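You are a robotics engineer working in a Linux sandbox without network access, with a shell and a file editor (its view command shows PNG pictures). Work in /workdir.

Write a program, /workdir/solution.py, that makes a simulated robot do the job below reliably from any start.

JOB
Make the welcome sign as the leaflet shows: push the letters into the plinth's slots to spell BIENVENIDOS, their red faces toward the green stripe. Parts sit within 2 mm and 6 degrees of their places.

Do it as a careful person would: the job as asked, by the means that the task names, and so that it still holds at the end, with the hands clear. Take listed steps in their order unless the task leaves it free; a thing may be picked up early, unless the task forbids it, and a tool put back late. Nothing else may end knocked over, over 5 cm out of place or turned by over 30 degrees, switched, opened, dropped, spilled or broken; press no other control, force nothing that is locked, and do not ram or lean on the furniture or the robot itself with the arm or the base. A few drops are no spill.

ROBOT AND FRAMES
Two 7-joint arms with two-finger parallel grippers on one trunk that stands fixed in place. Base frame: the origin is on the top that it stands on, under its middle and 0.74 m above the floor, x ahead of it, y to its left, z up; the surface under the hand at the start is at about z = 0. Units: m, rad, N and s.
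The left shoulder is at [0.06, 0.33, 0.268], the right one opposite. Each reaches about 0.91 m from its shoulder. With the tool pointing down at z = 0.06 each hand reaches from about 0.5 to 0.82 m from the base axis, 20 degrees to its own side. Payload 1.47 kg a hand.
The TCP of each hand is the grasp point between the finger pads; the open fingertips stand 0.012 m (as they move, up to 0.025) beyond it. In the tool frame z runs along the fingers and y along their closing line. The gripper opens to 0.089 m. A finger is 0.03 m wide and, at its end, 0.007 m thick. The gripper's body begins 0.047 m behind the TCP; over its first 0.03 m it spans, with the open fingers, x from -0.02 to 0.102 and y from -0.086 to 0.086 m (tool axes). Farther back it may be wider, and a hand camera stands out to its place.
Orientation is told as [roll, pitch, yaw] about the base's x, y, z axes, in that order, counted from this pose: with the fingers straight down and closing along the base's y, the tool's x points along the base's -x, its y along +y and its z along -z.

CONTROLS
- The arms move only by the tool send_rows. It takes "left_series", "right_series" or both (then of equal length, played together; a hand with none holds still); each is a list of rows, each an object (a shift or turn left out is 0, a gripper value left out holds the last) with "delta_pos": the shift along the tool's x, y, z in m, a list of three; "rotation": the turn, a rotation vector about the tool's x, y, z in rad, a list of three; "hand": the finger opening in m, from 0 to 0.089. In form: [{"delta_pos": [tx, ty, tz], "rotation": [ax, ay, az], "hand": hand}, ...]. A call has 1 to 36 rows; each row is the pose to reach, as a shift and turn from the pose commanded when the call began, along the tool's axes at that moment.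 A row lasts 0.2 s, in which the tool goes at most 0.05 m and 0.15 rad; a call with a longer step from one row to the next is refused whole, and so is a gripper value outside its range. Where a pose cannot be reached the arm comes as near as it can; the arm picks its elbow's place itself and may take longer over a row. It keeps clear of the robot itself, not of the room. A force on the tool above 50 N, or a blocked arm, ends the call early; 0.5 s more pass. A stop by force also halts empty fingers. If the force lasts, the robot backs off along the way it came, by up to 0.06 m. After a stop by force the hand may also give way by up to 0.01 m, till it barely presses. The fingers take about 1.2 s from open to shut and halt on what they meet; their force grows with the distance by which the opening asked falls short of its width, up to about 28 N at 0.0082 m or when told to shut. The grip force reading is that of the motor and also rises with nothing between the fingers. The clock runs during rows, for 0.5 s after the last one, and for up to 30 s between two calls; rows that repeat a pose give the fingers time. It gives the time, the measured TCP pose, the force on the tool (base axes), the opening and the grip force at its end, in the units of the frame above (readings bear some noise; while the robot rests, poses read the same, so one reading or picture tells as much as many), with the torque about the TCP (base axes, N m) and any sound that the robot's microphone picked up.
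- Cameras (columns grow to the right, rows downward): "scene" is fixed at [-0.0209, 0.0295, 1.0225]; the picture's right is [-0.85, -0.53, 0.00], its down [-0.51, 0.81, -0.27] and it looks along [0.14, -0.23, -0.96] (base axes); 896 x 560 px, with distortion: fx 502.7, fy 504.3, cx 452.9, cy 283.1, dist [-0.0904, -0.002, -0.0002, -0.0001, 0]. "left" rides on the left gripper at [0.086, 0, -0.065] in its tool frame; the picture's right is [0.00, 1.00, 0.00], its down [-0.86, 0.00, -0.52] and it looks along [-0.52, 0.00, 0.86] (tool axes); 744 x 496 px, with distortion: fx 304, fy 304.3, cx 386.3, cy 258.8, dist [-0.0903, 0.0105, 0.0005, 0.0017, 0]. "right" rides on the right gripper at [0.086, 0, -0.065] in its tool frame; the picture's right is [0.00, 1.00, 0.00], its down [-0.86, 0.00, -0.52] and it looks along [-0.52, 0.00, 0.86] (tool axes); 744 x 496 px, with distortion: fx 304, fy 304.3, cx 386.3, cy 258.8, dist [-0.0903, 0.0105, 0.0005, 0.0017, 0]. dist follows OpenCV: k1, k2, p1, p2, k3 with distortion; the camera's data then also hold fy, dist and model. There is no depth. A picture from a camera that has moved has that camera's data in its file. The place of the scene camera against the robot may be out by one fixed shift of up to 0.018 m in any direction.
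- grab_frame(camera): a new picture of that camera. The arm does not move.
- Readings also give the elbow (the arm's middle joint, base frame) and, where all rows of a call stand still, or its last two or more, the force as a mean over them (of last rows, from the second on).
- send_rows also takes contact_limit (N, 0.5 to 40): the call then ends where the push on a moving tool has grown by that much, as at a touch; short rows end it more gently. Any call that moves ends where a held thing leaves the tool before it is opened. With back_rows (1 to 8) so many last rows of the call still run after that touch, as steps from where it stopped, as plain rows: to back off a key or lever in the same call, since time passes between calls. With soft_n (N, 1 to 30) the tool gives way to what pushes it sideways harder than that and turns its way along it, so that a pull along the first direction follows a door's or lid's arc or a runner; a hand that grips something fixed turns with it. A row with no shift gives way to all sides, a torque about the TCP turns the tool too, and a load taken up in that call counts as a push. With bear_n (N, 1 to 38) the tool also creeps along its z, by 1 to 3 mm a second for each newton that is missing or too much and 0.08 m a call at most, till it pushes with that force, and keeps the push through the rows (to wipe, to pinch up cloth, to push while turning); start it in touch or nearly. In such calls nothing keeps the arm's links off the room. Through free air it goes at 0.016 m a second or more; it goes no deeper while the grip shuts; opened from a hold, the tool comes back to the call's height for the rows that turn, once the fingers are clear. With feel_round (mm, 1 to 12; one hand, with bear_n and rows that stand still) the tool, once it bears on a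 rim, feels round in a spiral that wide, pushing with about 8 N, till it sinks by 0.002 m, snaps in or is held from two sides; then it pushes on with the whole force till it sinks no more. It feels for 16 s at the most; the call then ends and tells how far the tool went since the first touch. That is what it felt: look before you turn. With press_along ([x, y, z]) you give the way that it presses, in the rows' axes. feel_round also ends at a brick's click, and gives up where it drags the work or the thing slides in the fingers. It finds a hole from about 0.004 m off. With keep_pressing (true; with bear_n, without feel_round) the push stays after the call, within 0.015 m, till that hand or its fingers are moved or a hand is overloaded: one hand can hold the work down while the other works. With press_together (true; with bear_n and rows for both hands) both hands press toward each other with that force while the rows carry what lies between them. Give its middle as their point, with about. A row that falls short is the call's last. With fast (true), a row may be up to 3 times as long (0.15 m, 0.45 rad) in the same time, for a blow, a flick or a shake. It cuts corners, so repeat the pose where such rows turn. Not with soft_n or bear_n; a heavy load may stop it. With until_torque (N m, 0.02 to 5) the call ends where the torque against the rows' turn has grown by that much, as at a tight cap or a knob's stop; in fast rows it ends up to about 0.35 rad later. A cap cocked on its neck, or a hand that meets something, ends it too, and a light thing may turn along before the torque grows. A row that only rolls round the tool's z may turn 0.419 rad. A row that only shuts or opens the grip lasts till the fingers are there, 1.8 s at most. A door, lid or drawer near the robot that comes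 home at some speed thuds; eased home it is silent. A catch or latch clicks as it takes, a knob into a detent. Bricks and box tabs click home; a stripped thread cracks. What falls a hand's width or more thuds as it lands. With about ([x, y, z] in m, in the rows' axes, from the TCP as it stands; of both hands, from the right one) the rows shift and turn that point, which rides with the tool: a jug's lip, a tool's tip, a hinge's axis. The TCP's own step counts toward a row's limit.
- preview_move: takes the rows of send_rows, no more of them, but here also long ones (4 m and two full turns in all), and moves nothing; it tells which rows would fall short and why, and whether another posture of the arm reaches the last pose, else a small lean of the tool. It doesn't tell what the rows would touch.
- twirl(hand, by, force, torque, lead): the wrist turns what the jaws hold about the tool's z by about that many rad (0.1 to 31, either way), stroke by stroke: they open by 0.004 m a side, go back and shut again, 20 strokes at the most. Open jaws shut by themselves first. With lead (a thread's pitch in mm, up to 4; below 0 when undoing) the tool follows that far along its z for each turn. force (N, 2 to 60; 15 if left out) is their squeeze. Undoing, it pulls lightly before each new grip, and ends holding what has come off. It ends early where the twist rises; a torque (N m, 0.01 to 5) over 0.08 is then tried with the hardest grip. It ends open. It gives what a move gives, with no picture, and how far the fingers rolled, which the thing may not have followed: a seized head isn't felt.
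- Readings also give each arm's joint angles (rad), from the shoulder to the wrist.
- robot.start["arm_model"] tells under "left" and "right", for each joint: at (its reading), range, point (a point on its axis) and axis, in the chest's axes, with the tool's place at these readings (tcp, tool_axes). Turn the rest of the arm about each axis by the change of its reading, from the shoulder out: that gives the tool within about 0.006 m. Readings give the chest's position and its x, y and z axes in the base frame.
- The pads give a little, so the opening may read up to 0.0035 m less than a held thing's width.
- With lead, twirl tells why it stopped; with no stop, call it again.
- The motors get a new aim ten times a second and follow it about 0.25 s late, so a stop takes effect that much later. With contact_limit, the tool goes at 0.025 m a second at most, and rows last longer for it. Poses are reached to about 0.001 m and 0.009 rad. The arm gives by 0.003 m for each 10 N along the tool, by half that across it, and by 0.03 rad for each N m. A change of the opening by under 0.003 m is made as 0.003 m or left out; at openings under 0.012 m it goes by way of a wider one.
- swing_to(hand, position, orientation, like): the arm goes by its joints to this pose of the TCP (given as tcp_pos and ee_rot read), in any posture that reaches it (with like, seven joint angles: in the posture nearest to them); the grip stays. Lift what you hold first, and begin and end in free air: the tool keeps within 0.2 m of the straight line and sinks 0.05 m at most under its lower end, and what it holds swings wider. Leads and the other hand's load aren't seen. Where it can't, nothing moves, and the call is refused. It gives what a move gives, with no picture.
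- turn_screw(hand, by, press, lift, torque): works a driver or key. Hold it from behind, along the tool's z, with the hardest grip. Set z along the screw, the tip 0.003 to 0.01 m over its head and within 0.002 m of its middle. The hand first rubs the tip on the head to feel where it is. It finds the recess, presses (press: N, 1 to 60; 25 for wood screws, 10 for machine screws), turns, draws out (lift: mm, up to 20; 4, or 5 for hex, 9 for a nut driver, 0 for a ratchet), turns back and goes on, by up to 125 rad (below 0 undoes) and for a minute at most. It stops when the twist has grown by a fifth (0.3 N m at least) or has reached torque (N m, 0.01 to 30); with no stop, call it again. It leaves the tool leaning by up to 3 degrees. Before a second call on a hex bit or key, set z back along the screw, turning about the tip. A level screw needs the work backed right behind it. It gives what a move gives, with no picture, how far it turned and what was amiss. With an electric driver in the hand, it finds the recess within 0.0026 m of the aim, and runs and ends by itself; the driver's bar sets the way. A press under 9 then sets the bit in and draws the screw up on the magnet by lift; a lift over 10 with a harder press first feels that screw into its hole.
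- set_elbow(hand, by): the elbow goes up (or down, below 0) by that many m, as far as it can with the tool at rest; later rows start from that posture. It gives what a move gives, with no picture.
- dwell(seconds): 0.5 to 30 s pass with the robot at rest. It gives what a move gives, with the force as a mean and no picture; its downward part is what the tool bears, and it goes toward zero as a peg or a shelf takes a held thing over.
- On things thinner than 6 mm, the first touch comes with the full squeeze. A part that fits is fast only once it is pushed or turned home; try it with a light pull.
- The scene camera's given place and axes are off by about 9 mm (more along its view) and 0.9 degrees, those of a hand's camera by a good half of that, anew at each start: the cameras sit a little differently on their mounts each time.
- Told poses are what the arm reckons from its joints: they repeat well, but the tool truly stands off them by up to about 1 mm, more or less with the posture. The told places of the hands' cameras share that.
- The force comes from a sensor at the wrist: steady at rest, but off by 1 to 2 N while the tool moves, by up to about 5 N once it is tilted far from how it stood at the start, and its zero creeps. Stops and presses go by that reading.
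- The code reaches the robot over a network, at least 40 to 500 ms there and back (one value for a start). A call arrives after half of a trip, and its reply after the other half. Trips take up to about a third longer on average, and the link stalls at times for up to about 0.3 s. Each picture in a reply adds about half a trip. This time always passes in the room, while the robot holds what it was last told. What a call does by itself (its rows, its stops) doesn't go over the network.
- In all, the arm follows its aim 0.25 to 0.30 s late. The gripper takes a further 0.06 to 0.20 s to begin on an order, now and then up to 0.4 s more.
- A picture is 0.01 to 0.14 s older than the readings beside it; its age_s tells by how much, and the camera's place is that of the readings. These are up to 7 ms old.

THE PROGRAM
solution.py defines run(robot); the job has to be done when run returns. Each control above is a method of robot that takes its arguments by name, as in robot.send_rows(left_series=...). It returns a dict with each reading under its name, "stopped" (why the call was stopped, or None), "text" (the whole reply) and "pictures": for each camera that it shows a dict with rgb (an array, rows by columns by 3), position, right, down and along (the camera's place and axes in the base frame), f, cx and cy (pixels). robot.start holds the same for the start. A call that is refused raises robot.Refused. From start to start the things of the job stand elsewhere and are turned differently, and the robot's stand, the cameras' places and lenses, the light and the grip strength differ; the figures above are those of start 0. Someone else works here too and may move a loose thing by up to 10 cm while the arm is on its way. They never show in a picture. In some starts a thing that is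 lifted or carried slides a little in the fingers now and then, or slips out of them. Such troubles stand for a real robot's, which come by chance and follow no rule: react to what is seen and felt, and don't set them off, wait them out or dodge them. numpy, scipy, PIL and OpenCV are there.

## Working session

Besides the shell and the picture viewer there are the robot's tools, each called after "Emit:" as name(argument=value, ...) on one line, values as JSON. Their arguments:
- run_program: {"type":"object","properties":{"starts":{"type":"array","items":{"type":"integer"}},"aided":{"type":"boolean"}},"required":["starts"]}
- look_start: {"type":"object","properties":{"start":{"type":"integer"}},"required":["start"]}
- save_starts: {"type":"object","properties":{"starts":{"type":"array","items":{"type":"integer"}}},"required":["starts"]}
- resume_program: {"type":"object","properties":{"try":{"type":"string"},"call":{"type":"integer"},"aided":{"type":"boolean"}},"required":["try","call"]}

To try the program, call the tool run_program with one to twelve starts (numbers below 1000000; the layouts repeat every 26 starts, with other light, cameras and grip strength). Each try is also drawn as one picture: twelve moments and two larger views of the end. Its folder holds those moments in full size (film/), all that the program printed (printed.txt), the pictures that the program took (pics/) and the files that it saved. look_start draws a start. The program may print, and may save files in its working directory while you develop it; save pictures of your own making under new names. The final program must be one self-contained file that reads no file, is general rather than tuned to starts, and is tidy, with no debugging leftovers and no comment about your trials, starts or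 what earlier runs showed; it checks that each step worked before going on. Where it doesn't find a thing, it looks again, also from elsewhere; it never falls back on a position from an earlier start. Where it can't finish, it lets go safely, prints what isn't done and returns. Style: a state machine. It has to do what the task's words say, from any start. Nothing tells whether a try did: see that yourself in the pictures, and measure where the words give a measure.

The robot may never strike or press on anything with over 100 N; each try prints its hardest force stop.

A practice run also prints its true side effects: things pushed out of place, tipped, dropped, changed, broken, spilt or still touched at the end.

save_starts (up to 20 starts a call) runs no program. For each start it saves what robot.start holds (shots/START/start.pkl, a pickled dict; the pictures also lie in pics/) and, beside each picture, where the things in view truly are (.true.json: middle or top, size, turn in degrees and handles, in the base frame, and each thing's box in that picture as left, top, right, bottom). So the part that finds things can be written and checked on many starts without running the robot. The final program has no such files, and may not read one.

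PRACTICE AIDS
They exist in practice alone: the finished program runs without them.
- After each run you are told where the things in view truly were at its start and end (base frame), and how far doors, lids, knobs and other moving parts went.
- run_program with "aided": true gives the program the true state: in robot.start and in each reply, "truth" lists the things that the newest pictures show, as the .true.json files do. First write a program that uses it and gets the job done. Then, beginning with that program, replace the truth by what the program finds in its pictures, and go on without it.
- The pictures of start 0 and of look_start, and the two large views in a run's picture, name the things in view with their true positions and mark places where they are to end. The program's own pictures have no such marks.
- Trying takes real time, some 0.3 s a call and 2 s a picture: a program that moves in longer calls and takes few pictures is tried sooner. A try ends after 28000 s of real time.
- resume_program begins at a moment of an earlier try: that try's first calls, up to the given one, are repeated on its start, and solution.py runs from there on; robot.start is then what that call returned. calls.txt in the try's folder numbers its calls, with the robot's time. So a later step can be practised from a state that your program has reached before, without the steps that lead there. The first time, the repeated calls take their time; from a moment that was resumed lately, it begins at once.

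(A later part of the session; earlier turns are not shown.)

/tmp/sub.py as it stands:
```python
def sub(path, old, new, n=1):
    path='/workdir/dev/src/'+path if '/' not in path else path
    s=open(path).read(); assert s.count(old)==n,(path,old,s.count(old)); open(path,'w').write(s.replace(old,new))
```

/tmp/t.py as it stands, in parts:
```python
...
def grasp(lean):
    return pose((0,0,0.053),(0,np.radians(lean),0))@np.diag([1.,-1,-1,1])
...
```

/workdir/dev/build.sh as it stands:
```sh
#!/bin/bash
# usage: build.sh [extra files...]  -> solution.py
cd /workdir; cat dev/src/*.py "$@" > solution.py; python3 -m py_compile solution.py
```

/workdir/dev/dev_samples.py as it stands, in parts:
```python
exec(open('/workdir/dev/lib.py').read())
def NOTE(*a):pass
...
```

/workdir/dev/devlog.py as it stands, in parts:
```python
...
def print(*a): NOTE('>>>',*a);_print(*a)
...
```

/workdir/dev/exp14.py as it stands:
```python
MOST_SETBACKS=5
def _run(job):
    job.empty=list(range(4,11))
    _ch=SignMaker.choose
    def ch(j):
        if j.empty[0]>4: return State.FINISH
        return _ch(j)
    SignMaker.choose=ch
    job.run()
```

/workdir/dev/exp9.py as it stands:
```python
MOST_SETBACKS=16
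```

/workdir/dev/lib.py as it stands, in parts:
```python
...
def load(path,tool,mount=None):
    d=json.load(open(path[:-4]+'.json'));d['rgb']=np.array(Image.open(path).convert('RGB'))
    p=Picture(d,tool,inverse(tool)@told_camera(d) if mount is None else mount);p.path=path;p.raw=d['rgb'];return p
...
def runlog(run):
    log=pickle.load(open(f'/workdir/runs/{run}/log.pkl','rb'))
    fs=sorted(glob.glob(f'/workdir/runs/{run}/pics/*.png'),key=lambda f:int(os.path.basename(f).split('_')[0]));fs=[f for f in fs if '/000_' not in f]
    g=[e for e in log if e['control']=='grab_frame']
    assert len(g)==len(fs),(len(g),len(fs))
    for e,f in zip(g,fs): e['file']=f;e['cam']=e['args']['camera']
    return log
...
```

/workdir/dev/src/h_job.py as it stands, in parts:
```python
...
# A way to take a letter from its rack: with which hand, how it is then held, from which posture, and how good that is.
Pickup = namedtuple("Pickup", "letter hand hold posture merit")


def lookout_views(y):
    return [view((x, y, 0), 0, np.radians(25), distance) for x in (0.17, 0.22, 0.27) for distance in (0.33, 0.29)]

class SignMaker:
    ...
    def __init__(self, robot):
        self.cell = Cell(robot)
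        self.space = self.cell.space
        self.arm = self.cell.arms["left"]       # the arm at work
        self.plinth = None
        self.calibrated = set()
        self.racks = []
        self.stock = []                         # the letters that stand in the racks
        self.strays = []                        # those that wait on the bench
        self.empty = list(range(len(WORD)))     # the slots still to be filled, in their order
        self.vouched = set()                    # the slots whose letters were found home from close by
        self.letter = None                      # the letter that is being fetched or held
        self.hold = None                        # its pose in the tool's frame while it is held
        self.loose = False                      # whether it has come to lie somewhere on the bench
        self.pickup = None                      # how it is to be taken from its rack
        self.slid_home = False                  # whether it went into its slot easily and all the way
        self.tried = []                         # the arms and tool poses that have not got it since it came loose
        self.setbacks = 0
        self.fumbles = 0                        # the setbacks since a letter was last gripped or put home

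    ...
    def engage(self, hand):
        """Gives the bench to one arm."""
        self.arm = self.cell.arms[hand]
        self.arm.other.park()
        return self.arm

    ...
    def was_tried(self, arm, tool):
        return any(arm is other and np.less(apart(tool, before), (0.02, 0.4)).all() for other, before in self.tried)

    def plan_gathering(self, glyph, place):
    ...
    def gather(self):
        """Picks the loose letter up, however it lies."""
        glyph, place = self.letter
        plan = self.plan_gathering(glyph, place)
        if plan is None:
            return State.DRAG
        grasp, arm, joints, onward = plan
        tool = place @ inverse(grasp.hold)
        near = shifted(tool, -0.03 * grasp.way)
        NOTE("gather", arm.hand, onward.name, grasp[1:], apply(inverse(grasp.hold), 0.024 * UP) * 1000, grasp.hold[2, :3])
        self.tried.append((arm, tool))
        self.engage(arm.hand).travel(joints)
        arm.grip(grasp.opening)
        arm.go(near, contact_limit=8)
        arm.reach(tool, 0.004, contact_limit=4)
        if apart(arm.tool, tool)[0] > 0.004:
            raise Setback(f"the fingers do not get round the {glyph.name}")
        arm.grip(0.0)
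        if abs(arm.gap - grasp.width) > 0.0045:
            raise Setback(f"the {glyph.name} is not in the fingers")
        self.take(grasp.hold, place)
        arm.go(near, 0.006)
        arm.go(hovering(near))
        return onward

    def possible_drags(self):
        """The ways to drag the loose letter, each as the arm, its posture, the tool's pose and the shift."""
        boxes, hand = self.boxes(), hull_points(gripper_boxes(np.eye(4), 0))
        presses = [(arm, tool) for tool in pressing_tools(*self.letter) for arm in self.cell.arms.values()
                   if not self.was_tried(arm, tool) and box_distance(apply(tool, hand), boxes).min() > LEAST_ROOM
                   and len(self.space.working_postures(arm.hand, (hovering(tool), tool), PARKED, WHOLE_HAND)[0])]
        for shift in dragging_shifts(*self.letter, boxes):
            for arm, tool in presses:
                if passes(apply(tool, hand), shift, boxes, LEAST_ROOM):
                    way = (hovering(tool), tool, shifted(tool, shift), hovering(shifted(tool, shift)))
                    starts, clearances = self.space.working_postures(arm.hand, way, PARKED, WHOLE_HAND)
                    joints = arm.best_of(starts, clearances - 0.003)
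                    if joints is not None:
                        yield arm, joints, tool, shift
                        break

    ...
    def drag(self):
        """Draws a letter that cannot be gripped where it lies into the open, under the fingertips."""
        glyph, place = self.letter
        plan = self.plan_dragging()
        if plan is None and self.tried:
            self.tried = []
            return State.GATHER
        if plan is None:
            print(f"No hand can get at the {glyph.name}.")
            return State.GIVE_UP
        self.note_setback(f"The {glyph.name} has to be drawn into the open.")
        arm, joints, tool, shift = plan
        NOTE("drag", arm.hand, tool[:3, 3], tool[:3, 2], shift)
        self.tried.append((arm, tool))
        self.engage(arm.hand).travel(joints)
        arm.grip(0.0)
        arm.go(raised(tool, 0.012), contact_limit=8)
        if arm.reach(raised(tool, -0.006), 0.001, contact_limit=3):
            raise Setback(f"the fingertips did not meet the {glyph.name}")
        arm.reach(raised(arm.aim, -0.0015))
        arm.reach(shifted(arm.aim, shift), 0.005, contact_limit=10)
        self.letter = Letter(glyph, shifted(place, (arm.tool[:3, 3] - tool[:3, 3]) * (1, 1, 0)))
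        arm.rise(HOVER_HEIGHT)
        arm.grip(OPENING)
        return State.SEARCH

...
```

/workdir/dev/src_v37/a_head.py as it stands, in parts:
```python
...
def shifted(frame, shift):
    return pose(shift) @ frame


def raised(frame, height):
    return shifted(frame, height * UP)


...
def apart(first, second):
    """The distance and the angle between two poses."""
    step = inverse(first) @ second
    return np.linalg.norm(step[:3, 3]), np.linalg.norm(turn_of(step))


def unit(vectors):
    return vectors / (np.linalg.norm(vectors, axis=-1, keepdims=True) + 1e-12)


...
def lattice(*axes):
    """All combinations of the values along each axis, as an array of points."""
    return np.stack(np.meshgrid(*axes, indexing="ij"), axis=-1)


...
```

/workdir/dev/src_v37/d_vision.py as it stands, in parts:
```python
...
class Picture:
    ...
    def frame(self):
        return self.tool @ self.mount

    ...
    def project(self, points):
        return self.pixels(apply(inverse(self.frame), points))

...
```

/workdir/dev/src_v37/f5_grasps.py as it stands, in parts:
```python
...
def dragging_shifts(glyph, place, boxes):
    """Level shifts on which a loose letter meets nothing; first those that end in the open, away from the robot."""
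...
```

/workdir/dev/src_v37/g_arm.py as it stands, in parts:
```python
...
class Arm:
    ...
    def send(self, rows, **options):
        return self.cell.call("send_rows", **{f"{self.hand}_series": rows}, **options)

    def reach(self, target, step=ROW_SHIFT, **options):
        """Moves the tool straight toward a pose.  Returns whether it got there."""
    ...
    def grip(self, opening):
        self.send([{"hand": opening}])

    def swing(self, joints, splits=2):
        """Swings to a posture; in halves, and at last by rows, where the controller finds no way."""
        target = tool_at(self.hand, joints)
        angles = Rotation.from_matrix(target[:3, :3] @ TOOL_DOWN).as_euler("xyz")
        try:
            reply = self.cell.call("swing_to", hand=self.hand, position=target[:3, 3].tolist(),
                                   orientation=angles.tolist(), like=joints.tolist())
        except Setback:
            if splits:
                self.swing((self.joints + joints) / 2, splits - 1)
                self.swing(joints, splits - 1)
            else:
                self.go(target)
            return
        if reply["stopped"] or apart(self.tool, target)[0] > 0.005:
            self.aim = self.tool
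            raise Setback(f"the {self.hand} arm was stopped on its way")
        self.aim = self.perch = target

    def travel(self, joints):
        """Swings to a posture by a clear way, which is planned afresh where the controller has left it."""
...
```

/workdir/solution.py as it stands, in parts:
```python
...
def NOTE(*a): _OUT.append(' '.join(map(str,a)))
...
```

```bash
cd /workdir; n=$(grep -n "^drag" runs/040_start201/notes.txt | head -1 | cut -d: -f1); sed -n "$((n-5)),$((n+11))p" runs/040_start201/notes.txt | sed 's/np.float64//g' | cut -c1-150 | grep -v swing; python3 - <<'E'
import glob,os,cv2,numpy as np,json
exec(open('dev/lib.py').read())
fs=sorted(glob.glob('runs/038_start201/pics/*.png'),key=lambda f:int(os.path.basename(f).split('_')[0]));fs=[f for f in fs if '/000_' not in f]
calls=[l.split() for l in open('runs/038_start201/calls.txt')]; g=[int(c[0]) for c in calls if c[3]=='grab_frame']
by=dict(zip(g,fs)); T=[float(c[1]) for c in calls]; K=[c[3] for c in calls]
drags=[i for i in range(200,len(K)-7) if K[i-1]=='swing_to' and K[i:i+7]==['send_rows']*7 and K[i+7]=='swing_to']
print([(i+5,round(T[i+4]-T[i+3],1)) for i in drags])
grid=lattice(np.linspace(0.32,0.15,220),np.linspace(0.18,0.04,180),[0.02]).reshape(-1,3)
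t=[]
for i in [drags[k] for k in (0,1,2,3,5,8,12,16,20,24,27,29,30,-1) if k<len(drags)]:
    best=None
    for n in [n for n in g if n<i][-3:]:
        p=load(by[n],np.eye(4)); c=p.frame[:3,3]; d=np.hypot(c[0]-0.23,(c[1]-0.115)*2)
        if best is None or d<best[0]: best=(d,p)
    p=best[1]; uv=p.project(grid).astype(np.float32).reshape(220,180,2)
    im=cv2.remap(p.raw[...,::-1].copy(),uv[...,0],uv[...,1],cv2.INTER_LINEAR); cv2.putText(im,str(drags.index(i)),(3,18),0,0.6,(255,255,0),2); t.append(im)
cv2.imwrite('/tmp/v.png',np.vstack((np.hstack(t[:7]),np.hstack(t[7:14]))))
E
```

```text
== GATHER
   vs truth ('v', [0.2, 0.1, -1.2], 100) tilt 98
== DRAG
   vs truth ('v', [0.2, 0.1, -1.2], 100) tilt 98
>>> The V has to be drawn into the open.
drag left [0.1998 0.1132 0.0482] [ 0.  0. -1.] [0.1063 0.0285 0.    ]
   #201 741.0 send_ l [199.7 113.1 189.5] [0.0 0.0 -89.8] F[0.2, 0.4, -0.6] g0.0   
   #202 747.0 send_ l [199.4 113.7 60.7] [0.0 0.1 -89.8] F[0.0, 0.3, -0.6] g0.0  cont=8 
   #203 749.6 send_ l [199.6 113.1 53.4] [0.0 0.1 -89.8] F[0.2, 0.3, -0.5] g0.0  cont=3 the force on the tool changed by as much as was asked
[(214, 5.2), (243, 1.7), (267, 1.7), (293, 3.7), (322, 3.8), (353, 3.8), (384, 3.7), (414, 3.6), (453, 3.8), (484, 3.6), (511, 1.4), (545, 1.3), (577, 1.3), (610, 1.3), (645, 3.7), (679, 3.6), (717, 3.6), (748, 3.6), (786, 3.6), (820, 3.8), (855, 3.6), (887, 3.8), (919, 4.1), (943, 3.6), (1013, 3.8), (1044, 3.7), (1081, 3.8), (1114, 3.6), (1145, 3.6), (1177, 3.6), (1213, 3.8), (1272, 3.7), (1305, 1.8), (1338, 1.9), (1381, 1.4)]
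```

View /tmp/v.png

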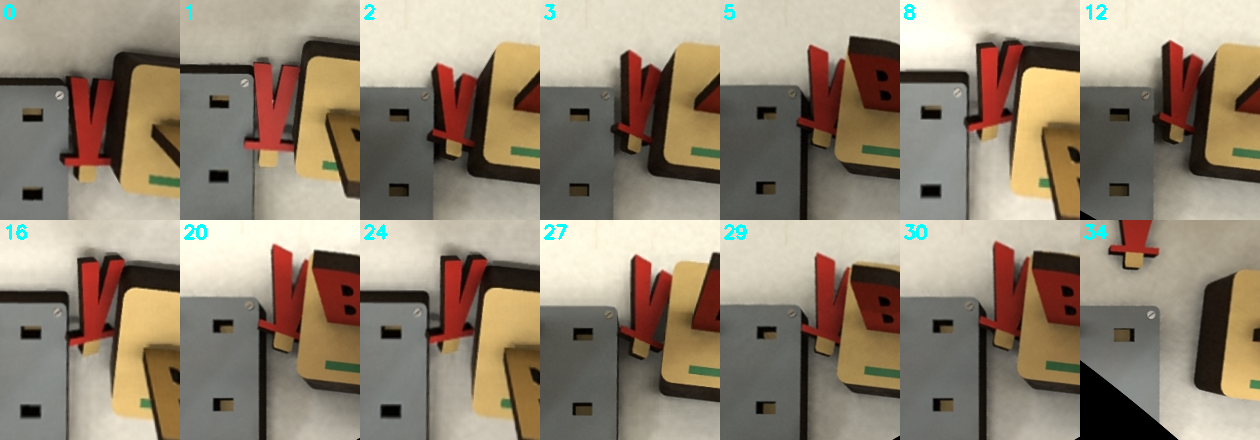

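```bash
cd /workdir; python3 - <<'E'
exec(open('/tmp/sub.py').read())
sub('h_job.py','''        self.tried = []                         # the arms and tool poses that have not got it since it came loose
''','''        self.tried = []                         # the attempts that have not got it since it came loose
''')
sub('h_job.py','''Pickup = namedtuple("Pickup", "letter hand hold posture merit")
''','''Pickup = namedtuple("Pickup", "letter hand hold posture merit")

# A try at a loose letter: by which arm, with the tool at which pose, and in which direction if it was a drag.
Attempt = namedtuple("Attempt", "arm tool heading", defaults=[np.zeros(3)])
''')
sub('h_job.py','''        return any(arm is other and np.less(apart(tool, before), (0.02, 0.4)).all() for other, before in self.tried)
''','''        return any(arm is past.arm and np.less(apart(tool, past.tool), (0.02, 0.4)).all() for past in self.tried)

    def times_dragged(self, shift):
        """How often the loose letter has been dragged about this way."""
        return sum(past.heading @ unit(shift) > 0.6 for past in self.tried)
''')
sub('h_job.py','''        self.tried.append((arm, tool))
        self.engage(arm.hand).travel(joints)
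        arm.grip(grasp.opening)''','''        self.tried.append(Attempt(arm, tool))
        self.engage(arm.hand).travel(joints)
        arm.grip(grasp.opening)''')
sub('h_job.py','''        for shift in dragging_shifts(*self.letter, boxes):
            for arm, tool in presses:
''','''        for shift in dragging_shifts(*self.letter, boxes):
            for arm, tool in presses if self.times_dragged(shift) < 2 else ():
''')
sub('h_job.py','''        self.tried.append((arm, tool))
        self.engage(arm.hand).travel(joints)
        arm.grip(0.0)''','''        depth, force = (0.0035, 18) if self.times_dragged(shift) else (0.0015, 10)
        self.tried.append(Attempt(arm, tool, unit(shift)))
        self.engage(arm.hand).travel(joints)
        arm.grip(0.0)''')
sub('h_job.py','''        arm.reach(raised(arm.aim, -0.0015))
        arm.reach(shifted(arm.aim, shift), 0.005, contact_limit=10)''','''        arm.reach(raised(arm.aim, -depth))
        arm.reach(shifted(arm.aim, shift), 0.005, contact_limit=force)''')
sub('h_job.py','''        """Draws a letter that cannot be gripped where it lies into the open, under the fingertips."""''','''        """Draws a letter that cannot be gripped into the open, under the fingertips; a second time more firmly."""''')
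E
sed -i 's/MOST_SETBACKS=5/MOST_SETBACKS=12/' dev/exp14.py; dev/final.sh; dev/build.sh dev/devlog.py dev/exp14.py; sed -n '350,358p' runs/038_start201/calls.txt | tr '\n' ';'
```

```text
unused ['_', '__init__']
undefined ['refusal', 'setback']
2384 lines
350 866.4 s send_rows;351 869.6 s send_rows;352 870.6 s send_rows;353 874.4 s send_rows;354 876.2 s send_rows;355 877.9 s send_rows;356 880.2 s swing_to;357 881.5 s dwell;358 881.8 s grab_frame;
```

Emit:
resume_program(try="038_start201", call=355, aided=true)

```text
start 201: the program ran to its end; ended at 1660 s after 331 calls; force stops 0; side effects: none; picture: runs/041_start201/film.png
truly, at the start (base frame, m): sign plinth middle [0.211, -0.135, 0.019], turned -96.0 degrees; red letter b middle [0.175, -0.52, 0.043], turned -90.0 degrees; red letter i middle [0.175, 0.21, 0.043], turned -90.0 degrees; red letter e middle [0.235, 0.15, 0.043], turned -90.0 degrees; red letter n middle [0.115, -0.46, 0.043], turned -90.0 degrees; red letter v middle [0.115, 0.21, 0.043], turned -90.0 degrees; red letter e middle [0.235, -0.52, 0.043], turned -90.0 degrees; red letter n middle [0.175, 0.15, 0.043], turned -90.0 degrees; red letter i middle [0.175, -0.46, 0.043], turned -90.0 degrees; red letter d middle [0.115, -0.52, 0.043], turned -90.0 degrees; red letter o middle [0.235, 0.21, 0.043], turned -90.0 degrees; red letter s middle [0.115, 0.15, 0.043], turned -90.0 degrees; leaflet middle [0.494, -0.095, 0.133], turned -90.0 degrees
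truly, at the end (base frame, m): sign plinth middle [0.211, -0.136, 0.019], turned -96.0 degrees; red letter b middle [0.232, 0.05, 0.063], turned -97.0 degrees; red letter i middle [0.228, 0.016, 0.063], turned -97.0 degrees; red letter e middle [0.225, -0.015, 0.063], turned -96.0 degrees; red letter n middle [0.115, -0.46, 0.043], turned -90.0 degrees; red letter v middle [0.215, -0.098, 0.063], turned -96.0 degrees; red letter e middle [0.235, -0.52, 0.043], turned -90.0 degrees; red letter n middle [0.22, -0.055, 0.063], turned -96.0 degrees; red letter i middle [0.175, -0.46, 0.043], turned -90.0 degrees; red letter d middle [0.115, -0.52, 0.043], turned -90.0 degrees; red letter o middle [0.235, 0.21, 0.043], turned -90.0 degrees; red letter s middle [0.115, 0.15, 0.043], turned -90.0 degrees; handle bar middle [0.075, 0.62, 0.018], turned -90.0 degrees
CALIBRATE: the left camera's pictures of the plinth do not agree
Not all letters are to be seen in the racks.
The V has to be drawn into the open.
The V has to be drawn into the open.
The V has to be put down and gripped afresh.
filled 5 calls 331 clock 1659.9
```

```bash
cd /workdir; grep -A12 "^drag" runs/041_start201/notes.txt | grep "^drag\|cont=1[08]" | cut -c1-150; dev/build.sh dev/devlog.py dev/exp8.py dev/exp9.py
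```

```text
drag left [0.2786 0.1029 0.0453] [ 0.  0. -1.] [0.0676 0.0181 0.    ]
drag left [0.2501 0.1093 0.0478] [ 0.  0. -1.] [0.0676 0.0181 0.    ]
   #236 1416.8 send_ l [317.7 127.7 45.4] [0.1 0.0 -150.2] F[0.2, 0.6, -0.5] g0.0  cont=18 
```

Emit:
run_program(starts=[19,24,3])

```text
start 19: the program ran to its end; ended at 1857 s after 942 calls; force stops 0; side effects: none; picture: runs/042_start19/film.png
truly, at the start (base frame, m): sign plinth middle [0.211, -0.135, 0.019], turned -96.0 degrees; red letter b middle [0.175, -0.52, 0.043], turned -90.0 degrees; red letter i middle [0.175, 0.21, 0.043], turned -90.0 degrees; red letter e middle [0.235, 0.15, 0.043], turned -90.0 degrees; red letter n middle [0.115, -0.46, 0.043], turned -90.0 degrees; red letter v middle [0.115, 0.21, 0.043], turned -90.0 degrees; red letter e middle [0.235, -0.52, 0.043], turned -90.0 degrees; red letter n middle [0.175, 0.15, 0.043], turned -90.0 degrees; red letter i middle [0.175, -0.46, 0.043], turned -90.0 degrees; red letter d middle [0.115, -0.52, 0.043], turned -90.0 degrees; red letter o middle [0.235, 0.21, 0.043], turned -90.0 degrees; red letter s middle [0.115, 0.15, 0.043], turned -90.0 degrees; leaflet middle [0.494, -0.095, 0.133], turned -90.0 degrees
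truly, at the end (base frame, m): sign plinth middle [0.211, -0.135, 0.019], turned -96.0 degrees; red letter b middle [0.232, 0.051, 0.063], turned -97.0 degrees; red letter i middle [0.228, 0.017, 0.063], turned -96.0 degrees; red letter e middle [0.224, -0.014, 0.063], turned -97.0 degrees; red letter n middle [0.206, -0.176, 0.063], turned -97.0 degrees; red letter v middle [0.215, -0.097, 0.063], turned -97.0 degrees; red letter e middle [0.211, -0.137, 0.063], turned -97.0 degrees; red letter n middle [0.22, -0.054, 0.063], turned -97.0 degrees; red letter i middle [0.202, -0.211, 0.063], turned -96.0 degrees; red letter d middle [0.199, -0.244, 0.063], turned -97.0 degrees; red letter o middle [0.194, -0.283, 0.063], turned -97.0 degrees; red letter s middle [0.19, -0.322, 0.063], turned -96.0 degrees
CARRY: INJECTED B
The B has to be put down and gripped afresh.
CARRY: INJECTED N
The N has to be put down and gripped afresh.
CARRY: INJECTED E
The E has to be put down and gripped afresh.
CARRY: INJECTED N
The N has to be put down and gripped afresh.
CARRY: INJECTED O
INSERT: the right hand was stopped short
INSERT: the right hand was stopped short
INSERT: the right hand was stopped short
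The S has to be put down and gripped afresh.
The sign is done.
filled 11 calls 942 clock 1857.3

start 24: the program ran to its end; ended at 1409 s after 680 calls; force stops 0; side effects: none; picture: runs/042_start24/film.png
truly, at the start (base frame, m): sign plinth middle [0.21, -0.197, 0.019], turned -94.0 degrees; red letter b middle [0.175, -0.52, 0.043], turned -90.0 degrees; red letter i middle [0.175, 0.21, 0.043], turned -90.0 degrees; red letter e middle [0.235, 0.15, 0.043], turned -90.0 degrees; red letter n middle [0.115, -0.46, 0.043], turned -90.0 degrees; red letter v middle [0.115, 0.21, 0.043], turned -90.0 degrees; red letter e middle [0.235, -0.52, 0.043], turned -90.0 degrees; red letter n middle [0.175, 0.15, 0.043], turned -90.0 degrees; red letter i middle [0.175, -0.46, 0.043], turned -90.0 degrees; red letter d middle [0.115, -0.52, 0.043], turned -90.0 degrees; red letter o middle [0.235, 0.21, 0.043], turned -90.0 degrees; red letter s middle [0.115, 0.15, 0.043], turned -90.0 degrees; leaflet middle [0.486, -0.247, 0.133], turned -83.0 degrees
truly, at the end (base frame, m): sign plinth middle [0.21, -0.197, 0.019], turned -94.0 degrees; red letter b middle [0.223, -0.01, 0.063], turned -94.0 degrees; red letter i middle [0.221, -0.044, 0.063], turned -95.0 degrees; red letter e middle [0.219, -0.075, 0.063], turned -94.0 degrees; red letter v middle [0.213, -0.158, 0.063], turned -94.0 degrees; red letter e middle [0.21, -0.198, 0.063], turned -94.0 degrees; red letter n middle [0.216, -0.115, 0.063], turned -94.0 degrees; red letter d middle [0.202, -0.306, 0.063], turned -94.0 degrees; red letter o middle [0.199, -0.345, 0.063], turned -94.0 degrees; red letter s middle [0.196, -0.383, 0.063], turned -94.0 degrees
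CARRY: INJECTED B
The B has to be put down and gripped afresh.
CARRY: INJECTED E
The E has to be put down and gripped afresh.
CARRY: INJECTED N
CARRY: INJECTED E
The E has to be put down and gripped afresh.
The sign is done.
filled 11 calls 680 clock 1409.1

start 3: the program ran to its end; ended at 805 s after 454 calls; force stops 0; side effects: none; picture: runs/042_start3/film.png
truly, at the start (base frame, m): sign plinth middle [0.26, -0.15, 0.019], turned 81.0 degrees; red letter b middle [0.175, -0.52, 0.043], turned -90.0 degrees; red letter i middle [0.175, 0.21, 0.043], turned -90.0 degrees; red letter e middle [0.235, 0.15, 0.043], turned -90.0 degrees; red letter n middle [0.115, -0.46, 0.043], turned -90.0 degrees; red letter v middle [0.115, 0.21, 0.043], turned -90.0 degrees; red letter e middle [0.235, -0.52, 0.043], turned -90.0 degrees; red letter n middle [0.175, 0.15, 0.043], turned -90.0 degrees; red letter i middle [0.175, -0.46, 0.043], turned -90.0 degrees; red letter d middle [0.115, -0.52, 0.043], turned -90.0 degrees; red letter o middle [0.235, 0.21, 0.043], turned -90.0 degrees; red letter s middle [0.115, 0.15, 0.043], turned -90.0 degrees; leaflet middle [0.48, -0.135, 0.133], turned -85.0 degrees
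truly, at the end (base frame, m): sign plinth middle [0.26, -0.15, 0.019], turned 81.0 degrees; red letter b middle [0.231, -0.335, 0.063], turned 81.0 degrees; red letter i middle [0.272, -0.075, 0.063], turned 81.0 degrees; red letter e middle [0.26, -0.148, 0.063], turned 81.0 degrees; red letter n middle [0.266, -0.109, 0.063], turned 81.0 degrees; red letter v middle [0.254, -0.188, 0.063], turned 81.0 degrees; red letter e middle [0.241, -0.27, 0.063], turned 81.0 degrees; red letter n middle [0.247, -0.231, 0.063], turned 81.0 degrees; red letter i middle [0.236, -0.301, 0.063], turned 81.0 degrees; red letter d middle [0.277, -0.042, 0.063], turned 81.0 degrees; red letter o middle [0.284, -0.003, 0.063], turned 81.0 degrees; red letter s middle [0.29, 0.036, 0.063], turned 81.0 degrees; handle bar middle [0.075, 0.62, 0.018], turned -90.0 degrees
CARRY: INJECTED B
CARRY: INJECTED S
The sign is done.
filled 11 calls 454 clock 804.6
```

```bash
cd /workdir; n=$(grep -n "INSERT: the right hand was stopped" runs/042_start19/notes.txt | head -1 | cut -d: -f1); sed -n "$((n-8)),$((n+52))p" runs/042_start19/notes.txt | grep "^hold\|>>>\|cont=4\|^short\|swing" | cut -c1-175; python3 - <<'E'
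import glob,os,cv2,numpy as np
t=[]
for s in (19,24,3):
    fs=sorted(glob.glob(f'runs/042_start{s}/pics/*.png'),key=lambda f:int(os.path.basename(f).split('_')[0]))[-3:]
    ims=[cv2.imread(f) for f in fs]; im=max(ims,key=lambda i:((i[...,2]>1.7*i[...,1].astype(int))&(i[...,2]>60)).sum())
    t.append(cv2.resize(im[40:300],(520,182),interpolation=cv2.INTER_AREA))
cv2.imwrite('/tmp/e3.png',np.hstack(t))
E
```

```text
short 11.3 [0.1353 1.2583]
   #772 1539.6 send_ r [190.8 -325.9 109.4] [0.1 -7.0 83.4] F[-0.9, -0.5, -0.1] g8.9  cont=4 
short 11.4 [0.4447 1.1929]
   #775 1543.3 send_ r [190.9 -325.6 103.8] [0.1 -7.0 83.4] F[-1.1, -0.6, -0.2] g8.9  cont=4  right hand out of reach, approached as far as the arm can: row 1 (row 1: the arm 
>>> INSERT: the right hand was stopped short
   #778 1549.2 swing r [211.6 -327.3 190.5] [0.1 -7.0 83.3] F[-1.1, -0.5, -0.2] g8.9 q[1.4,-1.2,-0.7,2.8,2.5,-1.4,-0.3]  
   #782 1555.0 send_ r [211.3 -327.8 106.1] [0.1 -7.0 83.3] F[-0.9, -0.6, -0.1] g8.9  cont=4 
hold [-0.1012 -0.4126  6.8429]
   #787 1560.9 send_ r [190.9 -325.5 109.0] [0.1 -7.0 83.4] F[-0.8, -0.3, 0.0] g8.9  cont=4 
short 11.5 [0.4741 1.7225]
   #790 1564.4 send_ r [191.1 -325.5 109.0] [0.1 -7.0 83.4] F[-1.0, -0.5, -0.2] g8.9  cont=4 
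short 11.6 [0.2436 1.096 ]
   #793 1568.3 send_ r [190.9 -325.3 109.2] [0.1 -7.0 83.4] F[-1.1, -0.6, -0.2] g8.9  cont=4 
short 11.5 [0.4311 1.2179]
   #796 1571.8 send_ r [190.8 -325.0 103.7] [0.1 -7.0 83.4] F[-0.9, -0.5, 0.0] g8.9  cont=4  right hand out of reach, approached as far as the arm can: row 1 (row 1: the arm w
>>> INSERT: the right hand was stopped short
   #799 1578.1 swing r [211.8 -327.2 190.2] [0.0 -7.0 83.4] F[-1.0, -0.5, -0.1] g8.9 q[1.1,-0.9,-0.7,2.7,2.6,-1.2,-0.6]  
   #803 1583.9 send_ r [211.6 -327.5 106.1] [0.0 -6.9 83.5] F[-0.7, -0.7, 0.0] g8.9  cont=4 
hold [-0.1185 -0.3462  6.8014]
```

View /tmp/e3.png

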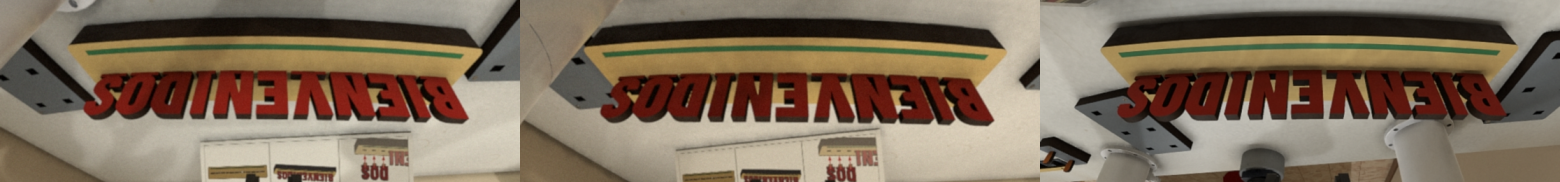

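```bash
cd /workdir; dev/final.sh; cp solution.py dev/final_v43.py; rm -rf dev/src_v43; cp -r dev/src dev/src_v43; grep -c "NOTE\|pickle\|open(\|truth\|INJECT" solution.py; md5sum solution.py
```

```text
unused ['_', '__init__']
undefined ['refusal', 'setback']
2384 lines
0
b01c8867876f4ff93b64e39ab950f2e9  solution.py
```

Emit:
look_start(start=193)

```text
clock: 0.0
left_tcp_pos: [0.4628, -0.0099, 0.347]
left_ee_rot: [0.0, 0.0, 0.002]
left_force: [0.0, 0.0, 0.0]
left_moment: [0.0, 0.0, 0.0]
left_finger_gap: 0.089
left_finger_force: 0.1
left_joint angles: [0.511, 0.18, 0.216, 1.485, -0.038, 1.482, -2.412]
left_elbow: [0.144, 0.2699, 0.5471]
right_tcp_pos: [0.0659, -0.6237, 0.3576]
right_ee_rot: [-0.002, 0.0, 0.0]
right_force: [0.0, 0.0, 0.0]
right_moment: [0.0, 0.0, 0.0]
right_finger_gap: 0.089
right_finger_force: 0.1
right_joint angles: [-1.442, -0.621, -0.073, 2.22, -0.044, 1.541, 1.641]
right_elbow: [0.04, -0.2039, 0.537]
chest position: [0.0001, 0.0, 0.2679]
chest axes: [[1.0, 0.0, 0.0], [0.0, 1.0, 0.0], [0.0, 0.0, 1.0]]
pictures: runs/043_start193/pics/000_scene.png, runs/043_start193/pics/000_right.png, runs/043_start193/pics/000_left.png
```

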